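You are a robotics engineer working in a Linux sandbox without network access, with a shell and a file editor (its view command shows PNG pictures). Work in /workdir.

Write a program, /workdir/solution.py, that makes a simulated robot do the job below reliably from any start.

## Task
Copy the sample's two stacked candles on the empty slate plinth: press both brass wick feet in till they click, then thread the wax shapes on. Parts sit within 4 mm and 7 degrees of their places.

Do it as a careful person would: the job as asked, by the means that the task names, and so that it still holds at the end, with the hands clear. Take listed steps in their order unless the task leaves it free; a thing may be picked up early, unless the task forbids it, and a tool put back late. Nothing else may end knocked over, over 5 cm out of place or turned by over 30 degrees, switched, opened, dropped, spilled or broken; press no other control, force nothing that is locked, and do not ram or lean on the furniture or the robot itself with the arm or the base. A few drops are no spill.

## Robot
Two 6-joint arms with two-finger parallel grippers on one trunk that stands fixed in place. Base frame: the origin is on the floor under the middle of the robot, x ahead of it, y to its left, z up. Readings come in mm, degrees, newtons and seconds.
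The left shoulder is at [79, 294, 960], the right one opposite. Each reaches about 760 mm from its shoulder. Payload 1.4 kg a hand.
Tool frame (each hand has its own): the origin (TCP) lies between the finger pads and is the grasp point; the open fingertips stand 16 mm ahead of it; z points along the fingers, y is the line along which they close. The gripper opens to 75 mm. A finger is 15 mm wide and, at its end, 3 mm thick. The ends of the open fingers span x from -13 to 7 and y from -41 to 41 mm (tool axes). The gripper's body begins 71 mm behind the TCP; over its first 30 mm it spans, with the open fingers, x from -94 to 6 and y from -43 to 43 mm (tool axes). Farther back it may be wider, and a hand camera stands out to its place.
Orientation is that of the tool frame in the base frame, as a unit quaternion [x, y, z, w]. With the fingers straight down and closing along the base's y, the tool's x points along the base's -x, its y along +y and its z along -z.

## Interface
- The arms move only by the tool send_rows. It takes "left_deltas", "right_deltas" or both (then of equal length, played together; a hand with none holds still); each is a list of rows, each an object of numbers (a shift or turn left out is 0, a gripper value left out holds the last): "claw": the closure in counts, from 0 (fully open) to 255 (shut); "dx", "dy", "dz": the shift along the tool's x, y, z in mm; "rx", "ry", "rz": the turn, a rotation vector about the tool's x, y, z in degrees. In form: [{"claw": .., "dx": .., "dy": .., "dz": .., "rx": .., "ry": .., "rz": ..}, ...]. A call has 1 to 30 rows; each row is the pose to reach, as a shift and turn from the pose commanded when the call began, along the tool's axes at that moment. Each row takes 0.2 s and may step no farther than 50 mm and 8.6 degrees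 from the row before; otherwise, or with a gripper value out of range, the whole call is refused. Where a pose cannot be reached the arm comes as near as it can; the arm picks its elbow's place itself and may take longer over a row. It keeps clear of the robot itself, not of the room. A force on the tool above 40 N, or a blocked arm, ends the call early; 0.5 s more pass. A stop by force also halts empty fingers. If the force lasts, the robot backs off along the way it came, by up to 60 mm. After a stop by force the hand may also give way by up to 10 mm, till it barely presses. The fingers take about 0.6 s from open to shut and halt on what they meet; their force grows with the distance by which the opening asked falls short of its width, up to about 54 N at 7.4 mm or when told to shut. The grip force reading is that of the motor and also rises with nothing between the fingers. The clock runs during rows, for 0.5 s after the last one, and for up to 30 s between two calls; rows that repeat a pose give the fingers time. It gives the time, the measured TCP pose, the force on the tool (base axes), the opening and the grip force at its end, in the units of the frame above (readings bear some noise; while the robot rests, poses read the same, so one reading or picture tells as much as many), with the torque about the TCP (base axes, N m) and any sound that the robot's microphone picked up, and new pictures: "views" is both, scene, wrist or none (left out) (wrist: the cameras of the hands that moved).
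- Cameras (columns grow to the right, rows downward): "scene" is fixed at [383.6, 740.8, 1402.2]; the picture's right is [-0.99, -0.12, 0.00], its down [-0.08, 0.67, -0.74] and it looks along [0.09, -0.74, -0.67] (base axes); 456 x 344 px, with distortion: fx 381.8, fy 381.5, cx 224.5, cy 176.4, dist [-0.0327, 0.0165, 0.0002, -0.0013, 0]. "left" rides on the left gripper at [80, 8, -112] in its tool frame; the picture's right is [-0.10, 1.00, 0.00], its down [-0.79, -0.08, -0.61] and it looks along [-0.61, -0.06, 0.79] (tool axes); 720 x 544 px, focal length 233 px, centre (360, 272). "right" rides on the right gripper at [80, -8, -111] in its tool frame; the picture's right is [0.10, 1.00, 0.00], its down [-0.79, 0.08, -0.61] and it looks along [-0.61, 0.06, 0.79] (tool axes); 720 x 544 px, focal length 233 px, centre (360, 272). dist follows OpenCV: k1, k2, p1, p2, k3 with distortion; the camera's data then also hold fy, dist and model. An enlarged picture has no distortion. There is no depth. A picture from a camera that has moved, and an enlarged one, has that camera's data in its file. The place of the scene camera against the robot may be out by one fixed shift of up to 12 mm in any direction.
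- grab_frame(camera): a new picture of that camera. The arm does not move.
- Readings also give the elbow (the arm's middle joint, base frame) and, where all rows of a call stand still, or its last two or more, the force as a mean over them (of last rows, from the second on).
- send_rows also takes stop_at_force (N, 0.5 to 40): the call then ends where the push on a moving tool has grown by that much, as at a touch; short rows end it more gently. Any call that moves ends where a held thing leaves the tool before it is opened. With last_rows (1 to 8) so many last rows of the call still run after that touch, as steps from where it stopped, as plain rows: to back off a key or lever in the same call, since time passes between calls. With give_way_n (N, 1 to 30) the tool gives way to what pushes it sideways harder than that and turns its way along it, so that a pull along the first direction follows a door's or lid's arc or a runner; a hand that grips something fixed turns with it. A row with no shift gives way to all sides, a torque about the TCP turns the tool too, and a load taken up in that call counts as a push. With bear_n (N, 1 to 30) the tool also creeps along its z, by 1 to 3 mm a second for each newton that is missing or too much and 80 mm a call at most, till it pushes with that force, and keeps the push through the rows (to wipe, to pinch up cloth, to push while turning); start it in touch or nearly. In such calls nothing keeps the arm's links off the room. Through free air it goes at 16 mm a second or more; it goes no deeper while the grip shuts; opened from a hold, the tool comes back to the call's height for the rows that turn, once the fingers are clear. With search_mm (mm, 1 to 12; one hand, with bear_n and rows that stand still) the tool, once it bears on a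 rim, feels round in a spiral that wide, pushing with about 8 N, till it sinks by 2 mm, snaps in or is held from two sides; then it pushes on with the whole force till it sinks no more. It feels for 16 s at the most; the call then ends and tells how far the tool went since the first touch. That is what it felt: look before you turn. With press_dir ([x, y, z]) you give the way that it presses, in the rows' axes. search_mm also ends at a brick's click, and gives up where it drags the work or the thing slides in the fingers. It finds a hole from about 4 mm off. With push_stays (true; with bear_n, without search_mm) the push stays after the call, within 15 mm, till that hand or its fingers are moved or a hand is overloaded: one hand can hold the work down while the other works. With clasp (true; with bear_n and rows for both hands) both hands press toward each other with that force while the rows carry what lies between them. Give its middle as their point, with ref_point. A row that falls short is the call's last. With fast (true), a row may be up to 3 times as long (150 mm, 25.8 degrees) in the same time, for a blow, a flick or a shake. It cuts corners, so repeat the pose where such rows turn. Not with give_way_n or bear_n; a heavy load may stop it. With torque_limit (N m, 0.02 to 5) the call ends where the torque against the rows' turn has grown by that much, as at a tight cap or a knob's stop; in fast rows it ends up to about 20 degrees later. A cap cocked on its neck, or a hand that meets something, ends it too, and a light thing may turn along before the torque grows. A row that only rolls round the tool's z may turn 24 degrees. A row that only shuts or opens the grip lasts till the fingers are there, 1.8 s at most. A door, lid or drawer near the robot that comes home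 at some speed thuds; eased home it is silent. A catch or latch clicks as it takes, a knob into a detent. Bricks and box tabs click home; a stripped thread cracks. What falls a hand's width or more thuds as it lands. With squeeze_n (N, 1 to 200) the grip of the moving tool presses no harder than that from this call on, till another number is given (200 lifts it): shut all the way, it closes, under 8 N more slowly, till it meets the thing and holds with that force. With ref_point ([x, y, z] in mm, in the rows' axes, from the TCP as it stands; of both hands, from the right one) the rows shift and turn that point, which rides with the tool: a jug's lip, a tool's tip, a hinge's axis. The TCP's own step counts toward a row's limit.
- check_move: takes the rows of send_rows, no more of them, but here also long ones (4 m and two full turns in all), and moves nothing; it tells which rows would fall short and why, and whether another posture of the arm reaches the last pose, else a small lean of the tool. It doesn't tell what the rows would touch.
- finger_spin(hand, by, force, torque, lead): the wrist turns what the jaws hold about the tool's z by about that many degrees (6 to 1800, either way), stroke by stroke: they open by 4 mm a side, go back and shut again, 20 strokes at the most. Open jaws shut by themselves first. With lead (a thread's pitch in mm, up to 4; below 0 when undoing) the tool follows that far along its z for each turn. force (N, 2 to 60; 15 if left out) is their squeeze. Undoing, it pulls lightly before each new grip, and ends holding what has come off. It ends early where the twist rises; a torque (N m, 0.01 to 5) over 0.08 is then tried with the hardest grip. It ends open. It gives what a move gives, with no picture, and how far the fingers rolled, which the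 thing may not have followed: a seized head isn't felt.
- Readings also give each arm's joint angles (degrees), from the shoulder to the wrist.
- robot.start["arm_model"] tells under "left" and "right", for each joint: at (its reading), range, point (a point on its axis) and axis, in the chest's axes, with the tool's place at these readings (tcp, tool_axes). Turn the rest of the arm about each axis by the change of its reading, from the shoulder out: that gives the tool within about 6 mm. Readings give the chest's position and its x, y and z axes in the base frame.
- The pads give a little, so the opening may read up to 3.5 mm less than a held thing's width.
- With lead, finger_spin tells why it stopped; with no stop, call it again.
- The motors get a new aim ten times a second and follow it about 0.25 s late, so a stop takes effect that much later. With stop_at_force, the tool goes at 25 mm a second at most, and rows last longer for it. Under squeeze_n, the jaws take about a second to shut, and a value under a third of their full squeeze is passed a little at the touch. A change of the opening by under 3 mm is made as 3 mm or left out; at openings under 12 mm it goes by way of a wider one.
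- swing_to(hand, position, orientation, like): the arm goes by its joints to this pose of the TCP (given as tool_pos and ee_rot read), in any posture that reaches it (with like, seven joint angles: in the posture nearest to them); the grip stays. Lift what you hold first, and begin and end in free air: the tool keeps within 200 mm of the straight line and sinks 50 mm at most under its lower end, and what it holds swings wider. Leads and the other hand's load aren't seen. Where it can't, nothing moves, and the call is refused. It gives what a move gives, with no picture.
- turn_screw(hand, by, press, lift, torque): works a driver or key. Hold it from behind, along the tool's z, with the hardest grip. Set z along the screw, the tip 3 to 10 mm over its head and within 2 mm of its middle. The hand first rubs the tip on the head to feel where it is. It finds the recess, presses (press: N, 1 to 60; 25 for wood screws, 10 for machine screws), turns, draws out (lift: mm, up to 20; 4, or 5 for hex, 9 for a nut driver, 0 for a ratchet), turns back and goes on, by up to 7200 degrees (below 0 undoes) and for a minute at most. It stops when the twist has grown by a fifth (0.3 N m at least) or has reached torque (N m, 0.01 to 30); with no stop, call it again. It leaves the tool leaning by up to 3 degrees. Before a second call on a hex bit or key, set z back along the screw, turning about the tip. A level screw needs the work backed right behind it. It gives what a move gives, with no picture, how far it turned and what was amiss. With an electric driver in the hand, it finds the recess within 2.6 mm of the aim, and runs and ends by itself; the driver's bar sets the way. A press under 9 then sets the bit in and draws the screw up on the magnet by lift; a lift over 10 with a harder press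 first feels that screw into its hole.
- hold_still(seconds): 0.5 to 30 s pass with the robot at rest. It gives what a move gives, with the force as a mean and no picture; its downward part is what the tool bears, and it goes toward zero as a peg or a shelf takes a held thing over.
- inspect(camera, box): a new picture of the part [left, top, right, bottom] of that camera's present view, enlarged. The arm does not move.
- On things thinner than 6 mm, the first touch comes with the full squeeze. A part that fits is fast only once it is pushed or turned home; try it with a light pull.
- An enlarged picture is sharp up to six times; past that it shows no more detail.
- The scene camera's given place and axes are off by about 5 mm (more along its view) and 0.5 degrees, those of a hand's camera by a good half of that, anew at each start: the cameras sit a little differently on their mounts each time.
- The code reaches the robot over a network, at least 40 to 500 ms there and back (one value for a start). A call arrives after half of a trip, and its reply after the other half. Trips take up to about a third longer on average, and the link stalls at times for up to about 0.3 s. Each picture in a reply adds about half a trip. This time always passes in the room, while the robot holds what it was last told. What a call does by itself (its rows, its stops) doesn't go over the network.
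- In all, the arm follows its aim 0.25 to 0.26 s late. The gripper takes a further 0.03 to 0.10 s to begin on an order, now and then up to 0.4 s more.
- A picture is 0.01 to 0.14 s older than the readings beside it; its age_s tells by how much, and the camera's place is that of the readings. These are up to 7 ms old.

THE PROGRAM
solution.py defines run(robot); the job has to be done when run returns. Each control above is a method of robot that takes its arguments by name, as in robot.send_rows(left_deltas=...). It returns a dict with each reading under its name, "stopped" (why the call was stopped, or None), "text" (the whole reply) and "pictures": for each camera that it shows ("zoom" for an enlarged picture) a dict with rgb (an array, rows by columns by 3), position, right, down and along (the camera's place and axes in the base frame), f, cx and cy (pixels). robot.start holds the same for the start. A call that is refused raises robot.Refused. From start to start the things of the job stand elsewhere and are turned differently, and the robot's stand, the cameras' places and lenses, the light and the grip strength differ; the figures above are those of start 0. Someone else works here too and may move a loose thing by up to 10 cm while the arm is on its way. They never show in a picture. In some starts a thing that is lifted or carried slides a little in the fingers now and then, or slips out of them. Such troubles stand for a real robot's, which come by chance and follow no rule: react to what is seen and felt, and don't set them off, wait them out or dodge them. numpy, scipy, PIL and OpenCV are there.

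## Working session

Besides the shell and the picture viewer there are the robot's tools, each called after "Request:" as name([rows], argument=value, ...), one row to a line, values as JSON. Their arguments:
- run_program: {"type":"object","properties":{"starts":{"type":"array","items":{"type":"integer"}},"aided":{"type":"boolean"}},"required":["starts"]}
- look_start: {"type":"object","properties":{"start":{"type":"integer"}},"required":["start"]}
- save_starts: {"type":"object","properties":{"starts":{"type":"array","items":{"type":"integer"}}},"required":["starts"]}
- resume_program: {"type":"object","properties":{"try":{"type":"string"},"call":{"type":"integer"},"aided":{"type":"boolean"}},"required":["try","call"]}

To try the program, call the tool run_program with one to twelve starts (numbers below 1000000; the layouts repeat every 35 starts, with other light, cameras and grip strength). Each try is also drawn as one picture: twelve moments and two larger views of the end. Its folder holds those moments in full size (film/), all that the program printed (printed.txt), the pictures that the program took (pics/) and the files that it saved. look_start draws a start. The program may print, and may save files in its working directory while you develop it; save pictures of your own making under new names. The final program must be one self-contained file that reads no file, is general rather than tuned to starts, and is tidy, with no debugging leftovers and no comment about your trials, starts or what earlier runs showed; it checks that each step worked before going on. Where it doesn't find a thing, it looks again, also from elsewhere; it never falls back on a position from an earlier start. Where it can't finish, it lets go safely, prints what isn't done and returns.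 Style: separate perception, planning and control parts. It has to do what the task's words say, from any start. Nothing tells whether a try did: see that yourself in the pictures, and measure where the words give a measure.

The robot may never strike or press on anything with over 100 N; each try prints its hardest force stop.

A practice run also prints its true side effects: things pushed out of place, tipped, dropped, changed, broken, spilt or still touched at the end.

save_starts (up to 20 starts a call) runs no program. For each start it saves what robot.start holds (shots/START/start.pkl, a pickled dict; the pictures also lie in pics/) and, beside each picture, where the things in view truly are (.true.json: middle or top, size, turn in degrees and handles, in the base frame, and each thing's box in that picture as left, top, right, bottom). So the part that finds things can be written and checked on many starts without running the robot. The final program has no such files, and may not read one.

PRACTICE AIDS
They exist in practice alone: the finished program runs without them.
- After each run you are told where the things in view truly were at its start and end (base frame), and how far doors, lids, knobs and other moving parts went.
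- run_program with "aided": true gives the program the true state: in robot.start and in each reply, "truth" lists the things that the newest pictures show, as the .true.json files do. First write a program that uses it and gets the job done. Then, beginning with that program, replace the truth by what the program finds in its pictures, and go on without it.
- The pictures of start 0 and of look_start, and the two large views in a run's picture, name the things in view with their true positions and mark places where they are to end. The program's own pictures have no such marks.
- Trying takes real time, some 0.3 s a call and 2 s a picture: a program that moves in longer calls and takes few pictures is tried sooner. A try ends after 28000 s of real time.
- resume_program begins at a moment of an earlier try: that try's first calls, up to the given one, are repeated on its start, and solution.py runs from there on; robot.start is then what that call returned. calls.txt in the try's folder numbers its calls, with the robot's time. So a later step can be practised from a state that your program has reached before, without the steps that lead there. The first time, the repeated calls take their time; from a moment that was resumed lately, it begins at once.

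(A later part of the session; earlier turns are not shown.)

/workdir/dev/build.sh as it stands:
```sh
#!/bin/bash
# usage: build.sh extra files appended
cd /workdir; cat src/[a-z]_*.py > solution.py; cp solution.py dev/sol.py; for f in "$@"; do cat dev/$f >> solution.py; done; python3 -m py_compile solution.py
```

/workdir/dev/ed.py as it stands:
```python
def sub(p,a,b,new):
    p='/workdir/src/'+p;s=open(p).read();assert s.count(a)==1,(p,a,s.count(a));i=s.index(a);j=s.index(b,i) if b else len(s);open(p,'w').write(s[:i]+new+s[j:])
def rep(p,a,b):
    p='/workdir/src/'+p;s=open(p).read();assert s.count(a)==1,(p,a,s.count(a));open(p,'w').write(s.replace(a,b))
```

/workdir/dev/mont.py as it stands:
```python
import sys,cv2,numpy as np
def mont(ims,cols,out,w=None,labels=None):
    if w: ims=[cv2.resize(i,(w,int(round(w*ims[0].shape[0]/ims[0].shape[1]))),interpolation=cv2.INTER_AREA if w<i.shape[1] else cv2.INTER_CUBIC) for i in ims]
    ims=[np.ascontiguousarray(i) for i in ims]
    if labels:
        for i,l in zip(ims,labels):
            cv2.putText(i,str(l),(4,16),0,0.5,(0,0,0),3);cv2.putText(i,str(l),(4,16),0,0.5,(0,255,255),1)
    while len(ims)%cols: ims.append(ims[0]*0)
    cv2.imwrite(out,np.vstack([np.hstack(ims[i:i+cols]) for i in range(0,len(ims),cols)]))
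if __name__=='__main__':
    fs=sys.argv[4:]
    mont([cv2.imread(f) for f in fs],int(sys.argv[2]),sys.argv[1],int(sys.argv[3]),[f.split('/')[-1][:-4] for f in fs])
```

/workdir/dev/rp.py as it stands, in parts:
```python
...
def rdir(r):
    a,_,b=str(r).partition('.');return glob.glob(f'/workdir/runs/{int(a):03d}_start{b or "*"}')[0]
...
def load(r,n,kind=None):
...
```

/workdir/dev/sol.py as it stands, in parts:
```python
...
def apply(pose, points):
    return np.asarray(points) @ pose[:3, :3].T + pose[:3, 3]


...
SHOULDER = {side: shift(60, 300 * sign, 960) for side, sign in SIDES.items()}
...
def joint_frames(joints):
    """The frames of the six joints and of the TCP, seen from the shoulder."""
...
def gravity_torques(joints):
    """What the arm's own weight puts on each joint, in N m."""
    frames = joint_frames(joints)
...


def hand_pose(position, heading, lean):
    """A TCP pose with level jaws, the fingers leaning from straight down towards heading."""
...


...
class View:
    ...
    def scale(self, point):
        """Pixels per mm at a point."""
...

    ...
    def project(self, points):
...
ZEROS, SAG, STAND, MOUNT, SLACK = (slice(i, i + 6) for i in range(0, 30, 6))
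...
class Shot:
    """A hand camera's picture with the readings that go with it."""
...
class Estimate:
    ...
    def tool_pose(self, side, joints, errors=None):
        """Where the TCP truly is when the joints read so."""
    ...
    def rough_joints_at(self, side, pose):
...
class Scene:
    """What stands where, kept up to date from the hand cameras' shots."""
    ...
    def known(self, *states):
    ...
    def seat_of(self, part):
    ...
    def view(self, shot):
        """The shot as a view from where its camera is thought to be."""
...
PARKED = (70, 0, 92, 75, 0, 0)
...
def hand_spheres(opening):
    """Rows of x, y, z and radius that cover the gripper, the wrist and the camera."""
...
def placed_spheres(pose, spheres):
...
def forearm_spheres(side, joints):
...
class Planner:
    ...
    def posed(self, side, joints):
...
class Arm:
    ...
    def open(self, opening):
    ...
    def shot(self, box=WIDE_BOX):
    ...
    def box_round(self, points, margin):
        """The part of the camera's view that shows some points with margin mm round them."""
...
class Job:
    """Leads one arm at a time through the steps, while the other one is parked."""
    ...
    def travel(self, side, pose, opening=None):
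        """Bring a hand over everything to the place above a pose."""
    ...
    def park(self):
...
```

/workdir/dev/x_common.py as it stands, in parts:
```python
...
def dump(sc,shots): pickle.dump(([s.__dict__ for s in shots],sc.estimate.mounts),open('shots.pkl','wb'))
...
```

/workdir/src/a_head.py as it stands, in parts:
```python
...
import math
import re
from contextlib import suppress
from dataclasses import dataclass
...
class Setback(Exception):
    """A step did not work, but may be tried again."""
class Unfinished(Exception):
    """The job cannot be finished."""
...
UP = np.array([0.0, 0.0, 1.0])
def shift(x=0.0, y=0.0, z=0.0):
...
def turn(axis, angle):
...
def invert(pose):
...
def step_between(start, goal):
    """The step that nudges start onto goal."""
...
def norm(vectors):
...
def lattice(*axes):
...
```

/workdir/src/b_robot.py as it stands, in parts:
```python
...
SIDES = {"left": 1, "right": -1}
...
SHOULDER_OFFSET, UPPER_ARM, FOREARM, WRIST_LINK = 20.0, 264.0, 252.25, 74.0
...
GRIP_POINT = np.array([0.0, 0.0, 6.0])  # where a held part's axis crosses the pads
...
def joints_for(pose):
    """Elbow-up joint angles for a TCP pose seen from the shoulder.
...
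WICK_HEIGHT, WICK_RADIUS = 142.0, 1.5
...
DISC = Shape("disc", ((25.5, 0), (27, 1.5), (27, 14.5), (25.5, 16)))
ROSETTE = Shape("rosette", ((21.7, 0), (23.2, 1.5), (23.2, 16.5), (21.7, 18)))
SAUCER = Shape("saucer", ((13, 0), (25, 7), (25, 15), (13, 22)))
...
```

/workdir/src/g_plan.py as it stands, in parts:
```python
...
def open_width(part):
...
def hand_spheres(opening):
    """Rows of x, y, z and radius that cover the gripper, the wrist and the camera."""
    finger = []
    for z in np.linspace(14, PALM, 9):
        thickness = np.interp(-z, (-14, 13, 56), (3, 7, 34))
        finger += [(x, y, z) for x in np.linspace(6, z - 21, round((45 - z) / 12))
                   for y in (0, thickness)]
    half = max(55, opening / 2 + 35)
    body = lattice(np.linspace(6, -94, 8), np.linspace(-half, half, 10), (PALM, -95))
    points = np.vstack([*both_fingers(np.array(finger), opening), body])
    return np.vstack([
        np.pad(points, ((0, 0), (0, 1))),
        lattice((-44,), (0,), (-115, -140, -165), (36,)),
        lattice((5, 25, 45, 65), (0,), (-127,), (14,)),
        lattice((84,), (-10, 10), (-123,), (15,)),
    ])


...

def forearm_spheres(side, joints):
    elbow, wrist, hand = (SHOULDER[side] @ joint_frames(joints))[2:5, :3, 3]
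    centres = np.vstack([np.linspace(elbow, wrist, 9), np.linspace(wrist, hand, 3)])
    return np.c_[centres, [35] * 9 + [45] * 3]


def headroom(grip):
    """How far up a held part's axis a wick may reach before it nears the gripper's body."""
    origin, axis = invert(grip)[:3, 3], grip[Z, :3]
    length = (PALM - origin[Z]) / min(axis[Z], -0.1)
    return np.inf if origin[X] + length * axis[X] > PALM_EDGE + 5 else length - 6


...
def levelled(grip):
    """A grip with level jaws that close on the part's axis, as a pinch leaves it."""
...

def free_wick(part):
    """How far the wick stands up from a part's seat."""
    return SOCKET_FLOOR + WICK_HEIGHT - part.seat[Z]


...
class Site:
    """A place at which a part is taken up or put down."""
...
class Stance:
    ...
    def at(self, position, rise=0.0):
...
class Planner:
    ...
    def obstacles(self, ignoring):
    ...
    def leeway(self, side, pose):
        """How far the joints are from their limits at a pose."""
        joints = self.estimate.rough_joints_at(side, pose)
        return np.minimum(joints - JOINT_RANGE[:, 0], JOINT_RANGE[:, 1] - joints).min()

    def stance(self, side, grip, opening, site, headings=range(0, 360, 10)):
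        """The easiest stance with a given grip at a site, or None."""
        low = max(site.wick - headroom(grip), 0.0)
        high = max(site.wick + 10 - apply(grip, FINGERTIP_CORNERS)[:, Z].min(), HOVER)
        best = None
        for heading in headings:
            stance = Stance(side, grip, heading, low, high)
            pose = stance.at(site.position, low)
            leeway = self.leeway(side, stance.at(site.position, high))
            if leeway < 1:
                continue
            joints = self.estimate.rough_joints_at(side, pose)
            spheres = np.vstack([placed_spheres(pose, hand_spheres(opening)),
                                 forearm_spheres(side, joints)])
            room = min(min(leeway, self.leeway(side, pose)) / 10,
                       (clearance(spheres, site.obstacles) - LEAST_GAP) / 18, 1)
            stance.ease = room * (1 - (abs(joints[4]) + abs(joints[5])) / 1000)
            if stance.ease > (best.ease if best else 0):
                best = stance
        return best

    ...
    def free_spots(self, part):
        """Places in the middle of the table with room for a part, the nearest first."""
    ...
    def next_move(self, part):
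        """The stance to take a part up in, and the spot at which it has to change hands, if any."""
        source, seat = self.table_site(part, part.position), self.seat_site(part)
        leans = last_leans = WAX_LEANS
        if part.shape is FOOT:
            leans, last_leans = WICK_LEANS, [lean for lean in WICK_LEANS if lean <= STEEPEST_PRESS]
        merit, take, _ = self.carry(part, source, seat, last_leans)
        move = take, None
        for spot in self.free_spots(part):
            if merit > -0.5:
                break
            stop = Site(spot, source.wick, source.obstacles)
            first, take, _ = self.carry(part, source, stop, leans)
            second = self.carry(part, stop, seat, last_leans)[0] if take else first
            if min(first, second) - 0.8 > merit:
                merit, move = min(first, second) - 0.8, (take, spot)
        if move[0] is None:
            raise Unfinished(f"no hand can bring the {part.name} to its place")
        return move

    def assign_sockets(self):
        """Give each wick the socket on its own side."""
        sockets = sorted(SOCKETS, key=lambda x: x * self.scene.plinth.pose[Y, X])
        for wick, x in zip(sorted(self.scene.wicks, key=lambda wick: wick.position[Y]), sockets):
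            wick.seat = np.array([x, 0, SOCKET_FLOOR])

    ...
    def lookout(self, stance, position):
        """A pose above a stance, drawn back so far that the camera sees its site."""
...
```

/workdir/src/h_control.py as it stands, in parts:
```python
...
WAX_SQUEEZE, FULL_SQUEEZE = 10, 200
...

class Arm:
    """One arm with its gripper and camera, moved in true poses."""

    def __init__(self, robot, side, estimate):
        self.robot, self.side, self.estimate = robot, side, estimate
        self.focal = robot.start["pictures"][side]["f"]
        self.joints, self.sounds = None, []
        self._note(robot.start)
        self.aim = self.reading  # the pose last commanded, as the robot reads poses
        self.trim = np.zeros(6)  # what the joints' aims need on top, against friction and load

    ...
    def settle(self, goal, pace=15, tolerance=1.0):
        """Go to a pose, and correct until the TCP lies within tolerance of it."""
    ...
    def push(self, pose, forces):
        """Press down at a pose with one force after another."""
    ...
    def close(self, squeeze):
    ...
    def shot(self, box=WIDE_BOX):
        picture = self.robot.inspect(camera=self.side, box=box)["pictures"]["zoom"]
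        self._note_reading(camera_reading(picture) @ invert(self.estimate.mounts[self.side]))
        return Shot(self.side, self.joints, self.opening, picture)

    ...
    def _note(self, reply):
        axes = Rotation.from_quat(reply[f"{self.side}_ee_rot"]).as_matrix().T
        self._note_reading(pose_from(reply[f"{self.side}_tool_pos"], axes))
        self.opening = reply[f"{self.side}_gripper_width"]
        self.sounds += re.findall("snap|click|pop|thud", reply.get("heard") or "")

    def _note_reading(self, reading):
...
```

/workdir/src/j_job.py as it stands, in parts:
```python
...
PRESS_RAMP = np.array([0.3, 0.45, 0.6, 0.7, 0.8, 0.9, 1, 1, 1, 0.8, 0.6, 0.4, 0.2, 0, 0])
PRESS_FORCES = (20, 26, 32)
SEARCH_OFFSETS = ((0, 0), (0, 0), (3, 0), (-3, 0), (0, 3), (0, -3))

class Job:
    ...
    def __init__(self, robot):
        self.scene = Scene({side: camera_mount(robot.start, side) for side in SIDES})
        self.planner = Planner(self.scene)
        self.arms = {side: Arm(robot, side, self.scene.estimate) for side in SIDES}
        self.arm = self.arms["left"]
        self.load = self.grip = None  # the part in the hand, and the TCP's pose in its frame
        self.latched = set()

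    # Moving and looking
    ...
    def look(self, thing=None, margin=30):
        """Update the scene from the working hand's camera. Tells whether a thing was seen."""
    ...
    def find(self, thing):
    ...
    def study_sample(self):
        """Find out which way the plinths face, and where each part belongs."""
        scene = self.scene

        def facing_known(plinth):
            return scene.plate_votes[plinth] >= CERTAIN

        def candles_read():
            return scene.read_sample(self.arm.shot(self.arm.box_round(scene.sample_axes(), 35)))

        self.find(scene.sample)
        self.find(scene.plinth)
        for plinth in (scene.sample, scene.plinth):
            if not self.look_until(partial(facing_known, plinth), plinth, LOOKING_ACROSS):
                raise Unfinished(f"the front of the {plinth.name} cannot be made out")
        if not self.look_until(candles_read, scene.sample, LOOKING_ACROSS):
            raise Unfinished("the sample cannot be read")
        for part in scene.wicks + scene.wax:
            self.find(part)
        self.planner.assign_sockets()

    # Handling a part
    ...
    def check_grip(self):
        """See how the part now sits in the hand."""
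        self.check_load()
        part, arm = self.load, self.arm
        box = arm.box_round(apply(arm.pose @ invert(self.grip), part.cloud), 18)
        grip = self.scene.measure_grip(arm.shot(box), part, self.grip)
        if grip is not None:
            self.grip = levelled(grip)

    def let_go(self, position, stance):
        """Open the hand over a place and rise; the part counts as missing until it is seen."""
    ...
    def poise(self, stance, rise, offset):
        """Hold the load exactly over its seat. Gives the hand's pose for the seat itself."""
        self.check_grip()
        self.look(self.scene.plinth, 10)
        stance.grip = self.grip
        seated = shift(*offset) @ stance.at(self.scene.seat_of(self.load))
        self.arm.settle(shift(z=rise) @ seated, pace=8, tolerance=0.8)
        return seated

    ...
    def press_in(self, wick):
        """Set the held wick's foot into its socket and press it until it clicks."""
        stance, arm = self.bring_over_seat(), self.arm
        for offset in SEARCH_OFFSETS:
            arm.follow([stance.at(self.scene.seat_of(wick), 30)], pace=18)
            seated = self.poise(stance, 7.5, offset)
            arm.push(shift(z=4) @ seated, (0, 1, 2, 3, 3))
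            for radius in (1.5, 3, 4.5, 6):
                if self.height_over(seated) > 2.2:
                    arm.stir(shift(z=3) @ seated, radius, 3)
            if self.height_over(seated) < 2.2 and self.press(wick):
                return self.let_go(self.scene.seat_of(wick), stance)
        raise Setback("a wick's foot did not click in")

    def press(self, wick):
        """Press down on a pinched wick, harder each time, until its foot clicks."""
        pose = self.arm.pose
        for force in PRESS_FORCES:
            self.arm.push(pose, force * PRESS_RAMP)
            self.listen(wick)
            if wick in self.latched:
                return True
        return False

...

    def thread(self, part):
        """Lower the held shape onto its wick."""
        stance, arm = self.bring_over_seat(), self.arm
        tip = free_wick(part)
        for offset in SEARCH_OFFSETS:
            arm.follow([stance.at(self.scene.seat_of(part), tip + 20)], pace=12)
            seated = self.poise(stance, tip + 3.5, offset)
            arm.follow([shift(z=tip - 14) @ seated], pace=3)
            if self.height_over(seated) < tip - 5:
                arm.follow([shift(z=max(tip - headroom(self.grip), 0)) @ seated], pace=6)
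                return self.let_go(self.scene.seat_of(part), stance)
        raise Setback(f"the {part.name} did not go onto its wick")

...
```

View /workdir/dev/a.png

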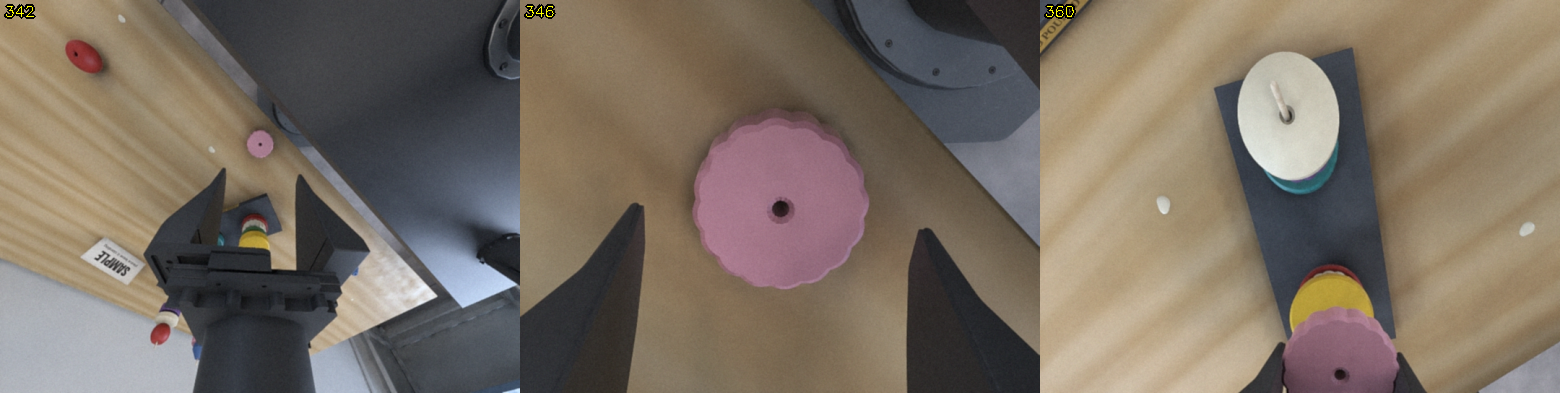

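```bash
cd /workdir/dev; cat > x5.py <<'E'

import pickle
def run(robot):
    j=Job(robot);out=[];j.park();j.travel('right',j.planner.posed('right',PARKED));L,R=j.arms['left'],j.arms['right']
    def go(a,pose): j.arm=a;j.travel(a.side,pose)
    go(R,hand_pose((400,-190,1050),90,50))
    for h,q in ((0,None),(-90,None),(0,(-50,25,95,60,0,0)),(0,(-50,25,95,60,0,90)),(0,(-15,15,100,20,0,0)),(0,(-15,15,100,65,40,0))):
        go(L,hand_pose((400,200,960),h-16,0) if q is None else j.planner.posed('left',q))
        s=R.shot(R.box_round(np.vstack([apply(L.pose,hand_spheres(75)[:,:3]),forearm_spheres('left',L.joints)[4:,:3]]),30));out.append((s.__dict__,L.joints))
    pickle.dump((out,j.scene.estimate.mounts),open('o.pkl','wb'))
E
./build.sh x5.py; export OMP_NUM_THREADS=1; (python3 rr.py 16.2 16.4 -v > o1.txt & python3 rr.py 16.5 16.6 -v > o2.txt; wait; cat o1.txt o2.txt)
```

```text
16.2 55 footed wick lean 45 [-0.7 -0.4 -0.4] [-1.5 -0.4  0.7] tilt 1 0.9 P
16.2 90 footed wick lean 30 [ 0.1  0.5 -1.4] [-0.9  0.8 -0.3] tilt 0 0.4 P
16.2 122 red disc lean -12 [-1.7  0.2 -0.5] [-0.5  0.2  0.7] tilt 0 1.7 P
16.2 186 teal disc lean 50 [ 0.5 -0.2 -0.4] [-1.1 -0.2 -0.2] tilt 0 0.5 P
16.2 215 cream rosette lean -12 [-1.2  0.   1.4] [-1.3  0.2  1.2] tilt 4 6.1 P
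16.2 250 orange ball lean 45 [ 0.2 -0.1 -0.6] [-0.6 -0.   0.3] tilt 0 0.3 P
16.2 276 green saucer lean 45 [ 0.7 -0.  -0.9] [-1.   0.  -0.3] tilt 0 0.4 
16.2 304 purple rosette lean 30 [-0.4  0.  -0.1] [-2.8  0.2  1.4] tilt 0 0.8 P
16.2 338 yellow disc lean 15 [ 0.1 -0.1 -0.3] [-0.5 -0.2  0.9] tilt 1 0.5 P
16.2 363 cream saucer lean 30 [-1.2 -0.7  0.4] [-0.9 -0.7  0.4] tilt 0 0.3 P
16.2 391 pink rosette lean 15 [ 0.1 -0.2 -0.1] [-1.5 -0.1  0.9] tilt 1 1.0 P
16.2 426 red ball lean 30 [-0.3  0.7 -0.4] [-1.1  0.8  0.4] tilt 0 0.6 P
16.2 460 blue cone lean 15 [ 0.2 -0.6 -1.1] [-0.9 -0.6 -0.5] tilt 1 1.0 P
16.4 57 footed wick lean 45 [-0.9 -0.4  0.8] [-0.5 -0.3  0.5] tilt 1 1.2 P
16.4 90 footed wick lean 30 [ 0.1 -0.4 -0.8] [-1.2 -0.4  0. ] tilt 0 0.4 P
16.4 119 red disc lean 50 [0.2 0.1 0.2] [-0.2  0.1 -0.3] tilt 0 0.3 P
16.4 145 teal disc lean 50 [-1.2 -0.   0.3] [-1.7 -0.  -0.3] tilt 0 0.2 P
16.4 174 cream rosette lean 45 [ 0.6 -0.9 -0.7] [-0.2 -0.2 -0. ] tilt 1 0.9 P
16.4 211 orange ball lean 50 [-0.3 -0.3 -0.3] [-0.8 -0.4  0. ] tilt 0 0.2 P
16.4 242 green saucer lean 45 [-0.2 -0.3  1.5] [-0.6 -0.2  0.8] tilt 0 0.2 P
16.4 276 purple rosette lean 30 [-2.1 -0.8 -0.2] [-3.  -0.8  0.6] tilt 1 1.2 P
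16.4 304 yellow disc lean 45 [-0.1  0.2  0.3] [-0.9  0.2  0.2] tilt 1 0.7 
16.4 332 cream saucer lean 30 [-0.9 -0.6  0.5] [-1.1 -0.6  0.6] tilt 0 0.2 P
16.4 362 pink rosette lean 45 [-0.2 -0.5  0.9] [-3.  -0.6  0.9] tilt 0 0.8 P
16.4 438 red ball lean 30 [-0.6 -0.1 -0. ] [-1.3 -0.1 -0.2] tilt 1 0.2 P
16.4 472 blue cone lean 45 [-0.1  0.5  1.3] [-0.5  0.6  0.7] tilt 0 0.2 P
mean [-0.4 -0.2 -0.  -1.1 -0.1  0.3] sd [0.7 0.4 0.7 0.7 0.4 0.5]
16.5 63 footed wick lean 12 [-0.1 -1.4 -0.5] [-0.3 -1.6  1. ] tilt 0 0.3 P
16.5 98 footed wick lean 12 [ 1.5 -0.6 -0.6] [ 0.4 -0.3  0.8] tilt 0 1.1 P
16.5 129 red disc lean -12 [-0.4  0.7  0.4] [-0.3  0.7  0.2] tilt 0 0.6 P
16.5 159 teal disc lean -12 [-0.8  0.2  0.3] [-0.3  0.2  0.7] tilt 1 1.5 P
16.5 185 cream rosette lean -12 [-0.6  0.8 -0.3] [-0.4  0.8  2. ] tilt 0 1.7 P
16.5 217 orange ball lean -12 [-0.4  0.5 -0.1] [-0.   0.6 -0. ] tilt 1 0.6 P
16.5 247 green saucer lean -12 [-1.1  0.8  1. ] [-0.4  0.9  0.7] tilt 0 0.6 P
16.5 277 purple rosette lean 30 [ 1.  -0.3 -0.6] [-0.3 -0.   0. ] tilt 0 0.5 P
16.5 304 yellow disc lean 15 [-0.2 -0.3 -0.1] [-0.3 -0.3 -0.2] tilt 0 0.2 P
16.5 332 cream saucer lean -12 [ 0.2 -0.4  0.7] [ 0.1 -0.3  0.4] tilt 0 0.7 P
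16.5 364 pink rosette lean -12 [ 0.2 -0.3  0.8] [-0.3 -0.5  1.7] tilt 0 3.6 P
16.5 402 red ball lean -12 [-1.   0.3  0.5] [-0.8  0.3 -0. ] tilt 0 3.0 P
16.5 434 blue cone lean -12 [ 0.  -0.7  0.7] [ 0.2 -0.7  0.6] tilt 0 0.7 P
16.6 57 footed wick lean 12 [-1.3 -0.7 -0.7] [-0.6 -1.   0.1] tilt 0 1.0 P
16.6 92 footed wick lean 30 [-0.7 -0.  -0.4] [-0.9  0.2 -0.2] tilt 0 0.3 P
16.6 120 red disc lean 50 [ 0.1 -0.2  2.8] [-1.6 -0.2  0.5] tilt 0 1.6 P
16.6 147 teal disc lean -12 [-0.8  0.9 -0.8] [-0.7  0.9 -0. ] tilt 0 0.6 P
16.6 175 cream rosette lean 45 [-0.6 -0.3  0.9] [-1.9 -0.2  0.8] tilt 0 0.5 
16.6 242 orange ball lean -12 [-0.3  0.2 -1.7] [-0.6  0.3 -0.5] tilt 0 0.6 P
16.6 273 green saucer lean 45 [-0.6 -0.2 -0.7] [-1.4 -0.2 -0.6] tilt 0 0.3 
16.6 302 purple rosette lean 15 [-0.4 -0.8  0.5] [-1.5 -0.8  1.1] tilt 0 0.4 P
16.6 336 yellow disc lean 50 [ 0.4 -0.2 -1. ] [-1.3 -0.2 -0.4] tilt 0 0.3 
16.6 365 cream saucer lean 30 [-1.4 -0.2 -0.4] [-0.7 -0.2 -0.5] tilt 0 0.5 P
16.6 395 pink rosette lean 30 [ 0.1 -0.1  0.4] [-1.1  0.1  1.1] tilt 1 1.2 P
16.6 428 red ball lean 15 [ 0.1 -0.5 -0.7] [-1.  -0.4 -0.3] tilt 0 0.9 P
16.6 459 blue cone lean 30 [-0.7  0.6  4.6] [-1.   0.6  0. ] tilt 2 1.8 P
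mean [-0.3 -0.1  0.2 -0.7 -0.   0.4] sd [0.6 0.6 1.2 0.6 0.6 0.7]
```

Request:
run_program(starts=[2], aided=true)

```text
start 2: the program ran to its end; ended at 66 s after 21 calls; force stops 0; side effects: none; picture: runs/017_start2/film.png
truly, at the start (base frame, mm): empty slate plinth middle [473.0, 18.0, 750.0], turned -85.0 degrees; red wax disc middle [314.0, -5.0, 748.0], turned -116.0 degrees; cream wax rosette middle [391.0, 210.0, 749.0], turned -115.0 degrees; green wax saucer middle [404.0, -254.0, 751.0], turned 44.0 degrees; yellow wax disc middle [527.0, 434.0, 748.0], turned -49.0 degrees; pink wax rosette middle [262.0, -127.0, 749.0], turned -99.0 degrees; blue wax cone middle [556.0, 263.0, 753.0], turned -114.0 degrees; teal wax disc middle [357.0, 340.0, 748.0], turned -9.0 degrees; orange wax ball middle [437.0, -401.0, 755.0], turned 78.0 degrees; purple wax rosette middle [353.0, -101.0, 749.0], turned -98.0 degrees; cream wax saucer middle [525.0, 178.0, 751.0], turned 112.0 degrees; red wax ball middle [576.0, -119.0, 755.0], turned -112.0 degrees; footed wick middle [326.0, 116.0, 811.0], turned 26.0 degrees; footed wick middle [245.0, -262.0, 811.0], turned 179.0 degrees; sample sign middle [703.0, -43.0, 766.0], turned -78.0 degrees
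truly, at the end (base frame, mm): empty slate plinth middle [473.0, 18.0, 750.0], turned -85.0 degrees; red wax disc middle [314.0, -5.0, 748.0], turned -116.0 degrees; cream wax rosette middle [391.0, 210.0, 749.0], turned -115.0 degrees; green wax saucer middle [404.0, -254.0, 751.0], turned 44.0 degrees; yellow wax disc middle [527.0, 434.0, 748.0], turned -49.0 degrees; pink wax rosette middle [262.0, -127.0, 749.0], turned -99.0 degrees; blue wax cone middle [556.0, 263.0, 753.0], turned -114.0 degrees; teal wax disc middle [357.0, 340.0, 748.0], turned -9.0 degrees; orange wax ball middle [437.0, -401.0, 755.0], turned 78.0 degrees; purple wax rosette middle [353.0, -101.0, 749.0], turned -98.0 degrees; cream wax saucer middle [525.0, 178.0, 751.0], turned 112.0 degrees; red wax ball middle [576.0, -119.0, 755.0], turned -112.0 degrees; footed wick middle [326.0, 116.0, 811.0], turned 26.0 degrees; footed wick middle [245.0, -262.0, 811.0], turned 179.0 degrees; finished sample middle [716.0, 158.0, 818.0], turned -81.0 degrees; sample sign middle [703.0, -43.0, 766.0], turned -78.0 degrees
```

```bash
cd /workdir/dev; cat > h1.py <<'E'
from rp import *
out,m=pickle.load(open(rdir(17)+'/o.pkl','rb'));sc=Scene(m);ims=[]
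for s,q in out:
    v=sc.view(Shot(**s));T=sc.estimate.tool_pose('left',q)
    S=np.vstack([placed_spheres(T,hand_spheres(75)),forearm_spheres(SHOULDER['left']@joint_frames(q+sc.estimate['left'][SAG]*gravity_torques(q))) if len(sys.argv)>1 else forearm_spheres('left',q)])
    im=(np.clip(v.image,0,1)**0.6*255).astype(np.uint8)[...,::-1].copy()
    for p in S: cv2.circle(im,tuple(v.project(p[:3]).round().astype(int)),max(1,int(p[3]*v.scale(p[:3]))),(0,255,0) if p[3]==0 else (0,0,255),1)
    ims.append(im);print(q.round())
mont(ims,3,'a.png',600)
E
python3 h1.py
```

```text
[-16.  28.  73.  78.  -0.  -1.]
[-23.  19.  87.  74.   0.  83.]
[-50.  23.  87.  71.   0.   0.]
[-50.  23.  87.  71.   0.  90.]
[-15.  15. 100.  20.  -0.   0.]
[-15.  15. 100.  65.  40.  -0.]
```

View /workdir/dev/a.png

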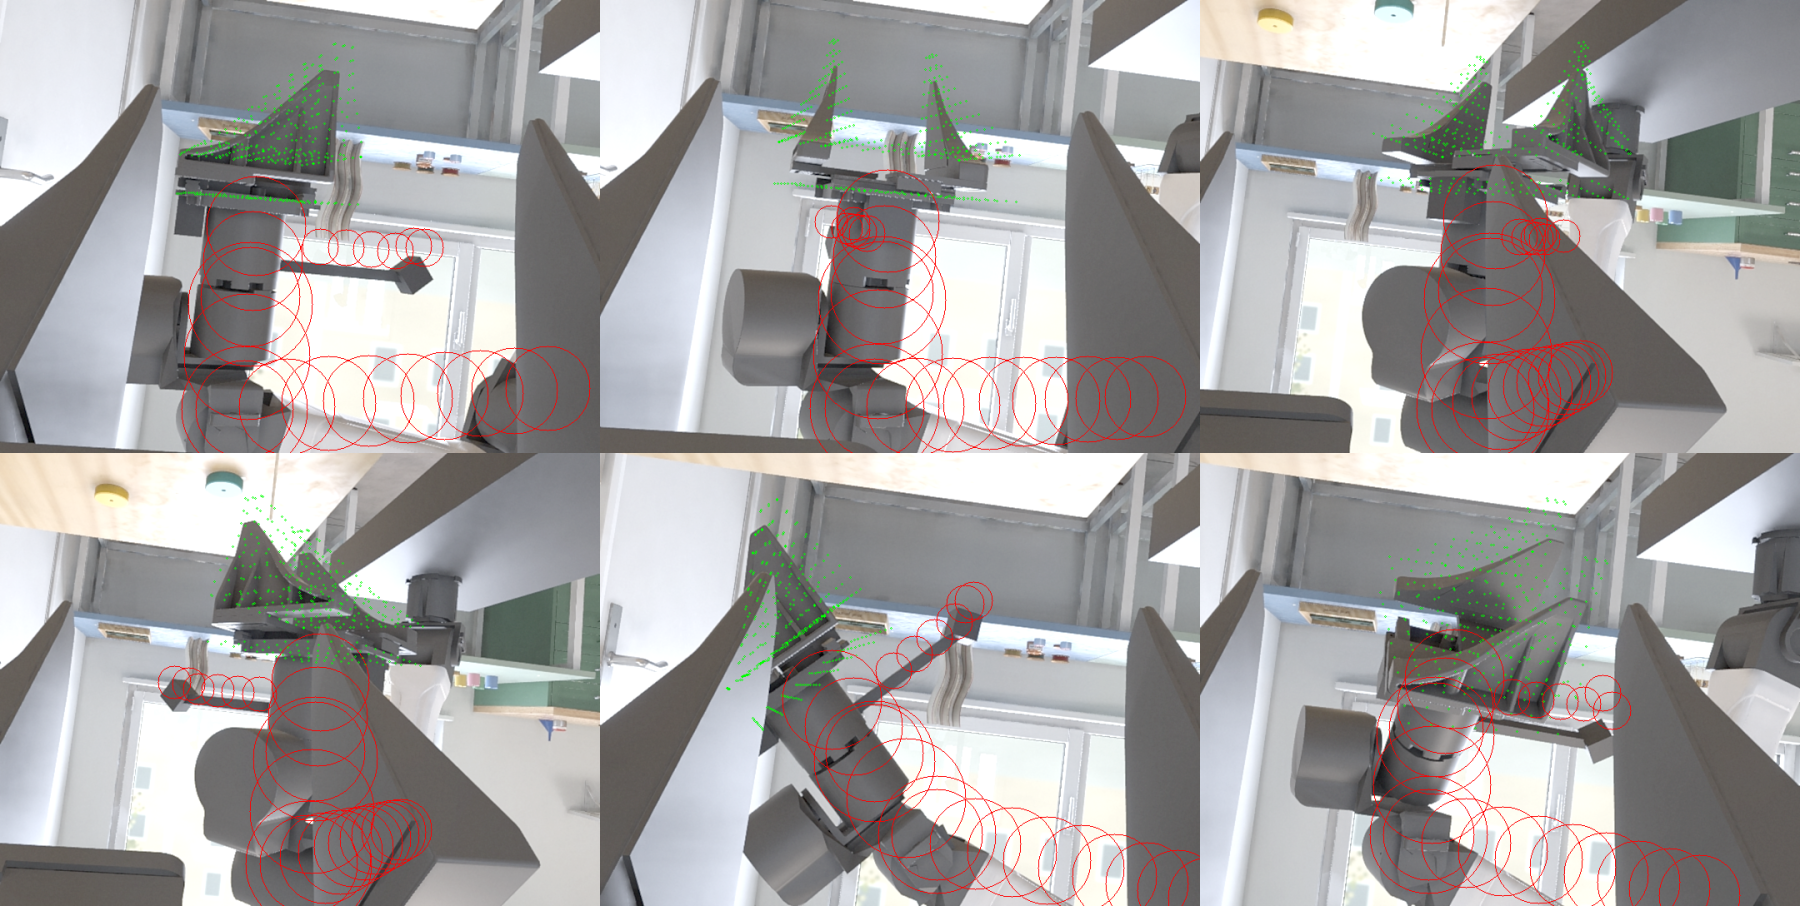

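```bash
cd /workdir/dev; python3 - <<'E'
from ed import *
rep('b_robot.py','((21.7, 0), (23.2, 1.5), (23.2, 16.5), (21.7, 18))','((21.9, 0), (23.4, 1.5), (23.4, 16.5), (21.9, 18))')
sub('g_plan.py','def forearm_spheres','def headroom','''def forearm_spheres(side, joints):
    """Rows of x, y, z and radius that cover the forearm and the motor in front of the wrist."""
    frames = SHOULDER[side] @ joint_frames(joints)
    elbow, wrist, hand = frames[2:5, :3, 3]
    centres = np.vstack([np.linspace(elbow, wrist, 9), np.linspace(wrist, hand, 3)])
    motor = lattice((-50, -74, -98), (-24, 0, 24), WRIST_LINK + np.arange(-48, 25, 24), (16,))
    return np.vstack([np.c_[centres, [35] * 9 + [45] * 3], placed_spheres(frames[3], motor)])


''')
rep('g_plan.py','''        lattice((-44,), (0,), (-115, -140, -165), (36,)),
''','''        lattice((-44,), (0,), (-115, -140, -165), (36,)),
        lattice((-83,), (-20, 0, 20), (-114,), (15,)),
''')
rep('g_plan.py','''            joints = self.estimate.rough_joints_at(side, pose)
            spheres = np.vstack([placed_spheres(pose, hand_spheres(opening)),
                                 forearm_spheres(side, joints)])
''','''            spheres = np.vstack([placed_spheres(pose, hand_spheres(opening)),
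                                 forearm_spheres(side, pose)])
''')
rep('g_plan.py','def forearm_spheres(side, joints):','def forearm_spheres(side, pose):')
rep('g_plan.py','frames = SHOULDER[side] @ joint_frames(joints)','frames = SHOULDER[side] @ joint_frames(joints_for(invert(SHOULDER[side]) @ pose))')
rep('g_plan.py','''        for spot in self.free_spots(part):
            if merit > -0.5:
                break
''','''        for tried, spot in enumerate(self.free_spots(part)):
            if merit > -0.5 - tried / 20:
                break
''')
rep('g_plan.py','    def assign_sockets(','''    def pinch(self, wick):
        """The stance in which to pinch a mounted wick above its shapes."""
        stack = [part for part in self.scene.known("mounted") if part.seat[X] == wick.seat[X]]
        height = max(sum(part.shape.height for part in stack) + 13, 105)
        site = Site(self.scene.seat_of(wick), WICK_HEIGHT, self.obstacles(stack))
        grips = [hand_pose(UP * height, 0, lean) @ shift(*-GRIP_POINT) for lean in (12, 30, 45)]
        stances = [self.stance(side, grip, open_width(wick), site)
                   for grip, side in product(grips, SIDES)]
        if not any(stances):
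            raise Unfinished("no hand can reach a wick whose foot has come out")
        return max(filter(None, stances), key=lambda stance: min(stance.ease, 0.6))

    def assign_sockets(''')
rep('h_control.py','class Arm:','''class Ear:
    """Keeps count of the wick feet that are heard to click in and to pop out."""

    def __init__(self):
        self.latched, self.popped = 0, False

    def listen(self, reply):
        sounds = reply.get("heard") or ""
        self.latched = max(self.latched + sounds.count("snap") - sounds.count("pop"), 0)
        self.popped |= "pop" in sounds


class Arm:''')
rep('h_control.py','''estimate):
        self.robot, self.side, self.estimate = robot, side, estimate
''','''estimate, ear):
        self.robot, self.side, self.estimate, self.ear = robot, side, estimate, ear
''')
rep('h_control.py','self.joints, self.sounds = None, []','self.joints = None')
rep('h_control.py','''        self.sounds += re.findall("snap|click|pop|thud", reply.get("heard") or "")
''','''        self.ear.listen(reply)
''')
rep('h_control.py','''        picture = self.robot.inspect(camera=self.side, box=box)["pictures"]["zoom"]
''','''        reply = self.robot.inspect(camera=self.side, box=box)
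        picture = reply["pictures"]["zoom"]
        self.ear.listen(reply)
''')
rep('a_head.py','import re\n','')
rep('j_job.py','''        self.arms = {side: Arm(robot, side, self.scene.estimate) for side in SIDES}
''','''        self.ear = Ear()
        self.arms = {side: Arm(robot, side, self.scene.estimate, self.ear) for side in SIDES}
''')
rep('j_job.py','        self.latched = set()\n','')
rep('j_job.py','and self.press(wick):','and self.press(len(self.mounted_wicks()) + 1):')
sub('j_job.py','    def press(self, wick)','    def thread(','''    def press(self, wanted):
        """Press down on a pinched wick, harder each time, until so many feet have clicked in."""
        pose = self.arm.pose
        for force in PRESS_FORCES:
            self.arm.push(pose, force * PRESS_RAMP)
            if self.ear.latched >= wanted:
                return True
        return False

    def mounted_wicks(self):
        return [wick for wick in self.scene.wicks if wick.state == "mounted"]

    def refasten(self):
        """Press the mounted wicks in again if one of them was heard to come out."""
        wicks, hand = self.mounted_wicks(), self.arm.pose[:3, 3]
        for wick in 3 * sorted(wicks, key=lambda wick: norm(wick.position - hand)):
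            if self.ear.latched >= len(wicks) and not self.ear.popped:
                return
            stance = self.planner.pinch(wick)
            self.travel(stance.side, self.planner.lookout(stance, wick.position), open_width(wick))
            if not self.look(self.scene.plinth):
                raise Setback("the plinth does not show under the hand")
            self.travel(stance.side, stance.at(wick.position, stance.high))
            self.arm.settle(stance.at(wick.position), pace=8)
            self.arm.close(FULL_SQUEEZE)
            self.ear.popped = False
            self.press(len(wicks))
            self.arm.open(open_width(wick))
        if self.ear.latched < len(wicks):
            raise Unfinished("a wick's foot does not stay in")

''')
rep('j_job.py','''                self.find(part)
                if part.state == "mounted":''','''                self.find(part)
                self.refasten()
                if part.state == "mounted":''')
rep('j_job.py','''            self.grip = levelled(grip)

''','''            self.grip = reconciled(self.grip, levelled(grip))

''')
rep('g_plan.py','def free_wick(','''def reconciled(expected, seen):
    """The grip as seen; a small change in the distance, which shows poorly, counts by half."""
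    change = step_between(expected, seen)
    return shift(x=-change[X] / 2) @ seen if max(abs(change[[X, 3 + Y]])) < 3 else seen


def free_wick(''')
rep('j_job.py','''        seated = shift(*offset) @ stance.at(self.scene.seat_of(self.load))
''','''        aside = apply(turn(Z, stance.heading), (offset[X] - CREEP * self.grip[X, Z], offset[Y], 0))
        seated = stance.at(self.scene.seat_of(self.load) + aside)
''')
rep('j_job.py','SEARCH_OFFSETS = ((0, 0), (0, 0), (3, 0), (-3, 0), (0, 3), (0, -3))','SEARCH_OFFSETS = ((0, 0), (-2.5, 0), (2.5, 0), (0, 2.5), (0, -2.5), (0, 0))\nCREEP = 1.4  # how far a level hand gets ahead as it starts to sink')
E
./build.sh w.py; awk '$1>=132 && $1<=164' ../runs/016_start2/log.txt | cut -c1-120
```

```text
 133  284.2   look #133 left f233 n=3 0.2s
 135  289.3   settle 1 [1.1 0.4 2.4]
 137  290.4   look #137 left f792 n=1 0.1s
 138  291.8   settle 1 [0.6 0.6 1.6]
 140  294.0   settle 2 [0.1 0.5 0.6]
 142  296.8   close 52.5
 143  298.4   stance h10 low 13 ease 0.92
 144  299.9    HEARD None stopped in row 5 (left hand): the held thing left the tool; the commanded pose is now the meas
 144  299.9 SETBACK stopped in row 5 (left hand): the held thing left the tool; the commanded pose is now the measured o
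 144  299.9   stance h300 low 0 ease 0.88
 147  311.2   settle 1 [1.5 0.3 1.9]
 148  312.8   let go [ 0.8  0.3 -1.5]
 151  315.8   look #151 left f473 n=2 0.1s teal disc:missing>standing@[377.2 341.9]
 151  315.8   plan [377.2 341.9] left h60 ease 0.90 lean 50.0 tcp [-4.6 16.6] y 0.0 roll 0.0 via None 0.3s
 154  325.8   look #154 left f233 n=5 0.2s
 156  330.9   settle 1 [ 2.1 -0.2  1.5]
 158  331.9   look #158 left f791 n=1 0.1s
 159  333.4   settle 1 [ 0.6 -0.7  1.3]
 160  334.8   settle 1 [ 0.4 -0.5  0.9]
 162  337.6   close 53.4
 163  340.3    HEARD None stopped in row 5 (left hand): the held thing left the tool; the commanded pose is now the meas
 163  340.3 SETBACK stopped in row 5 (left hand): the held thing left the tool; the commanded pose is now the measured o
 163  340.3   stance h50 low 0 ease 0.90
```

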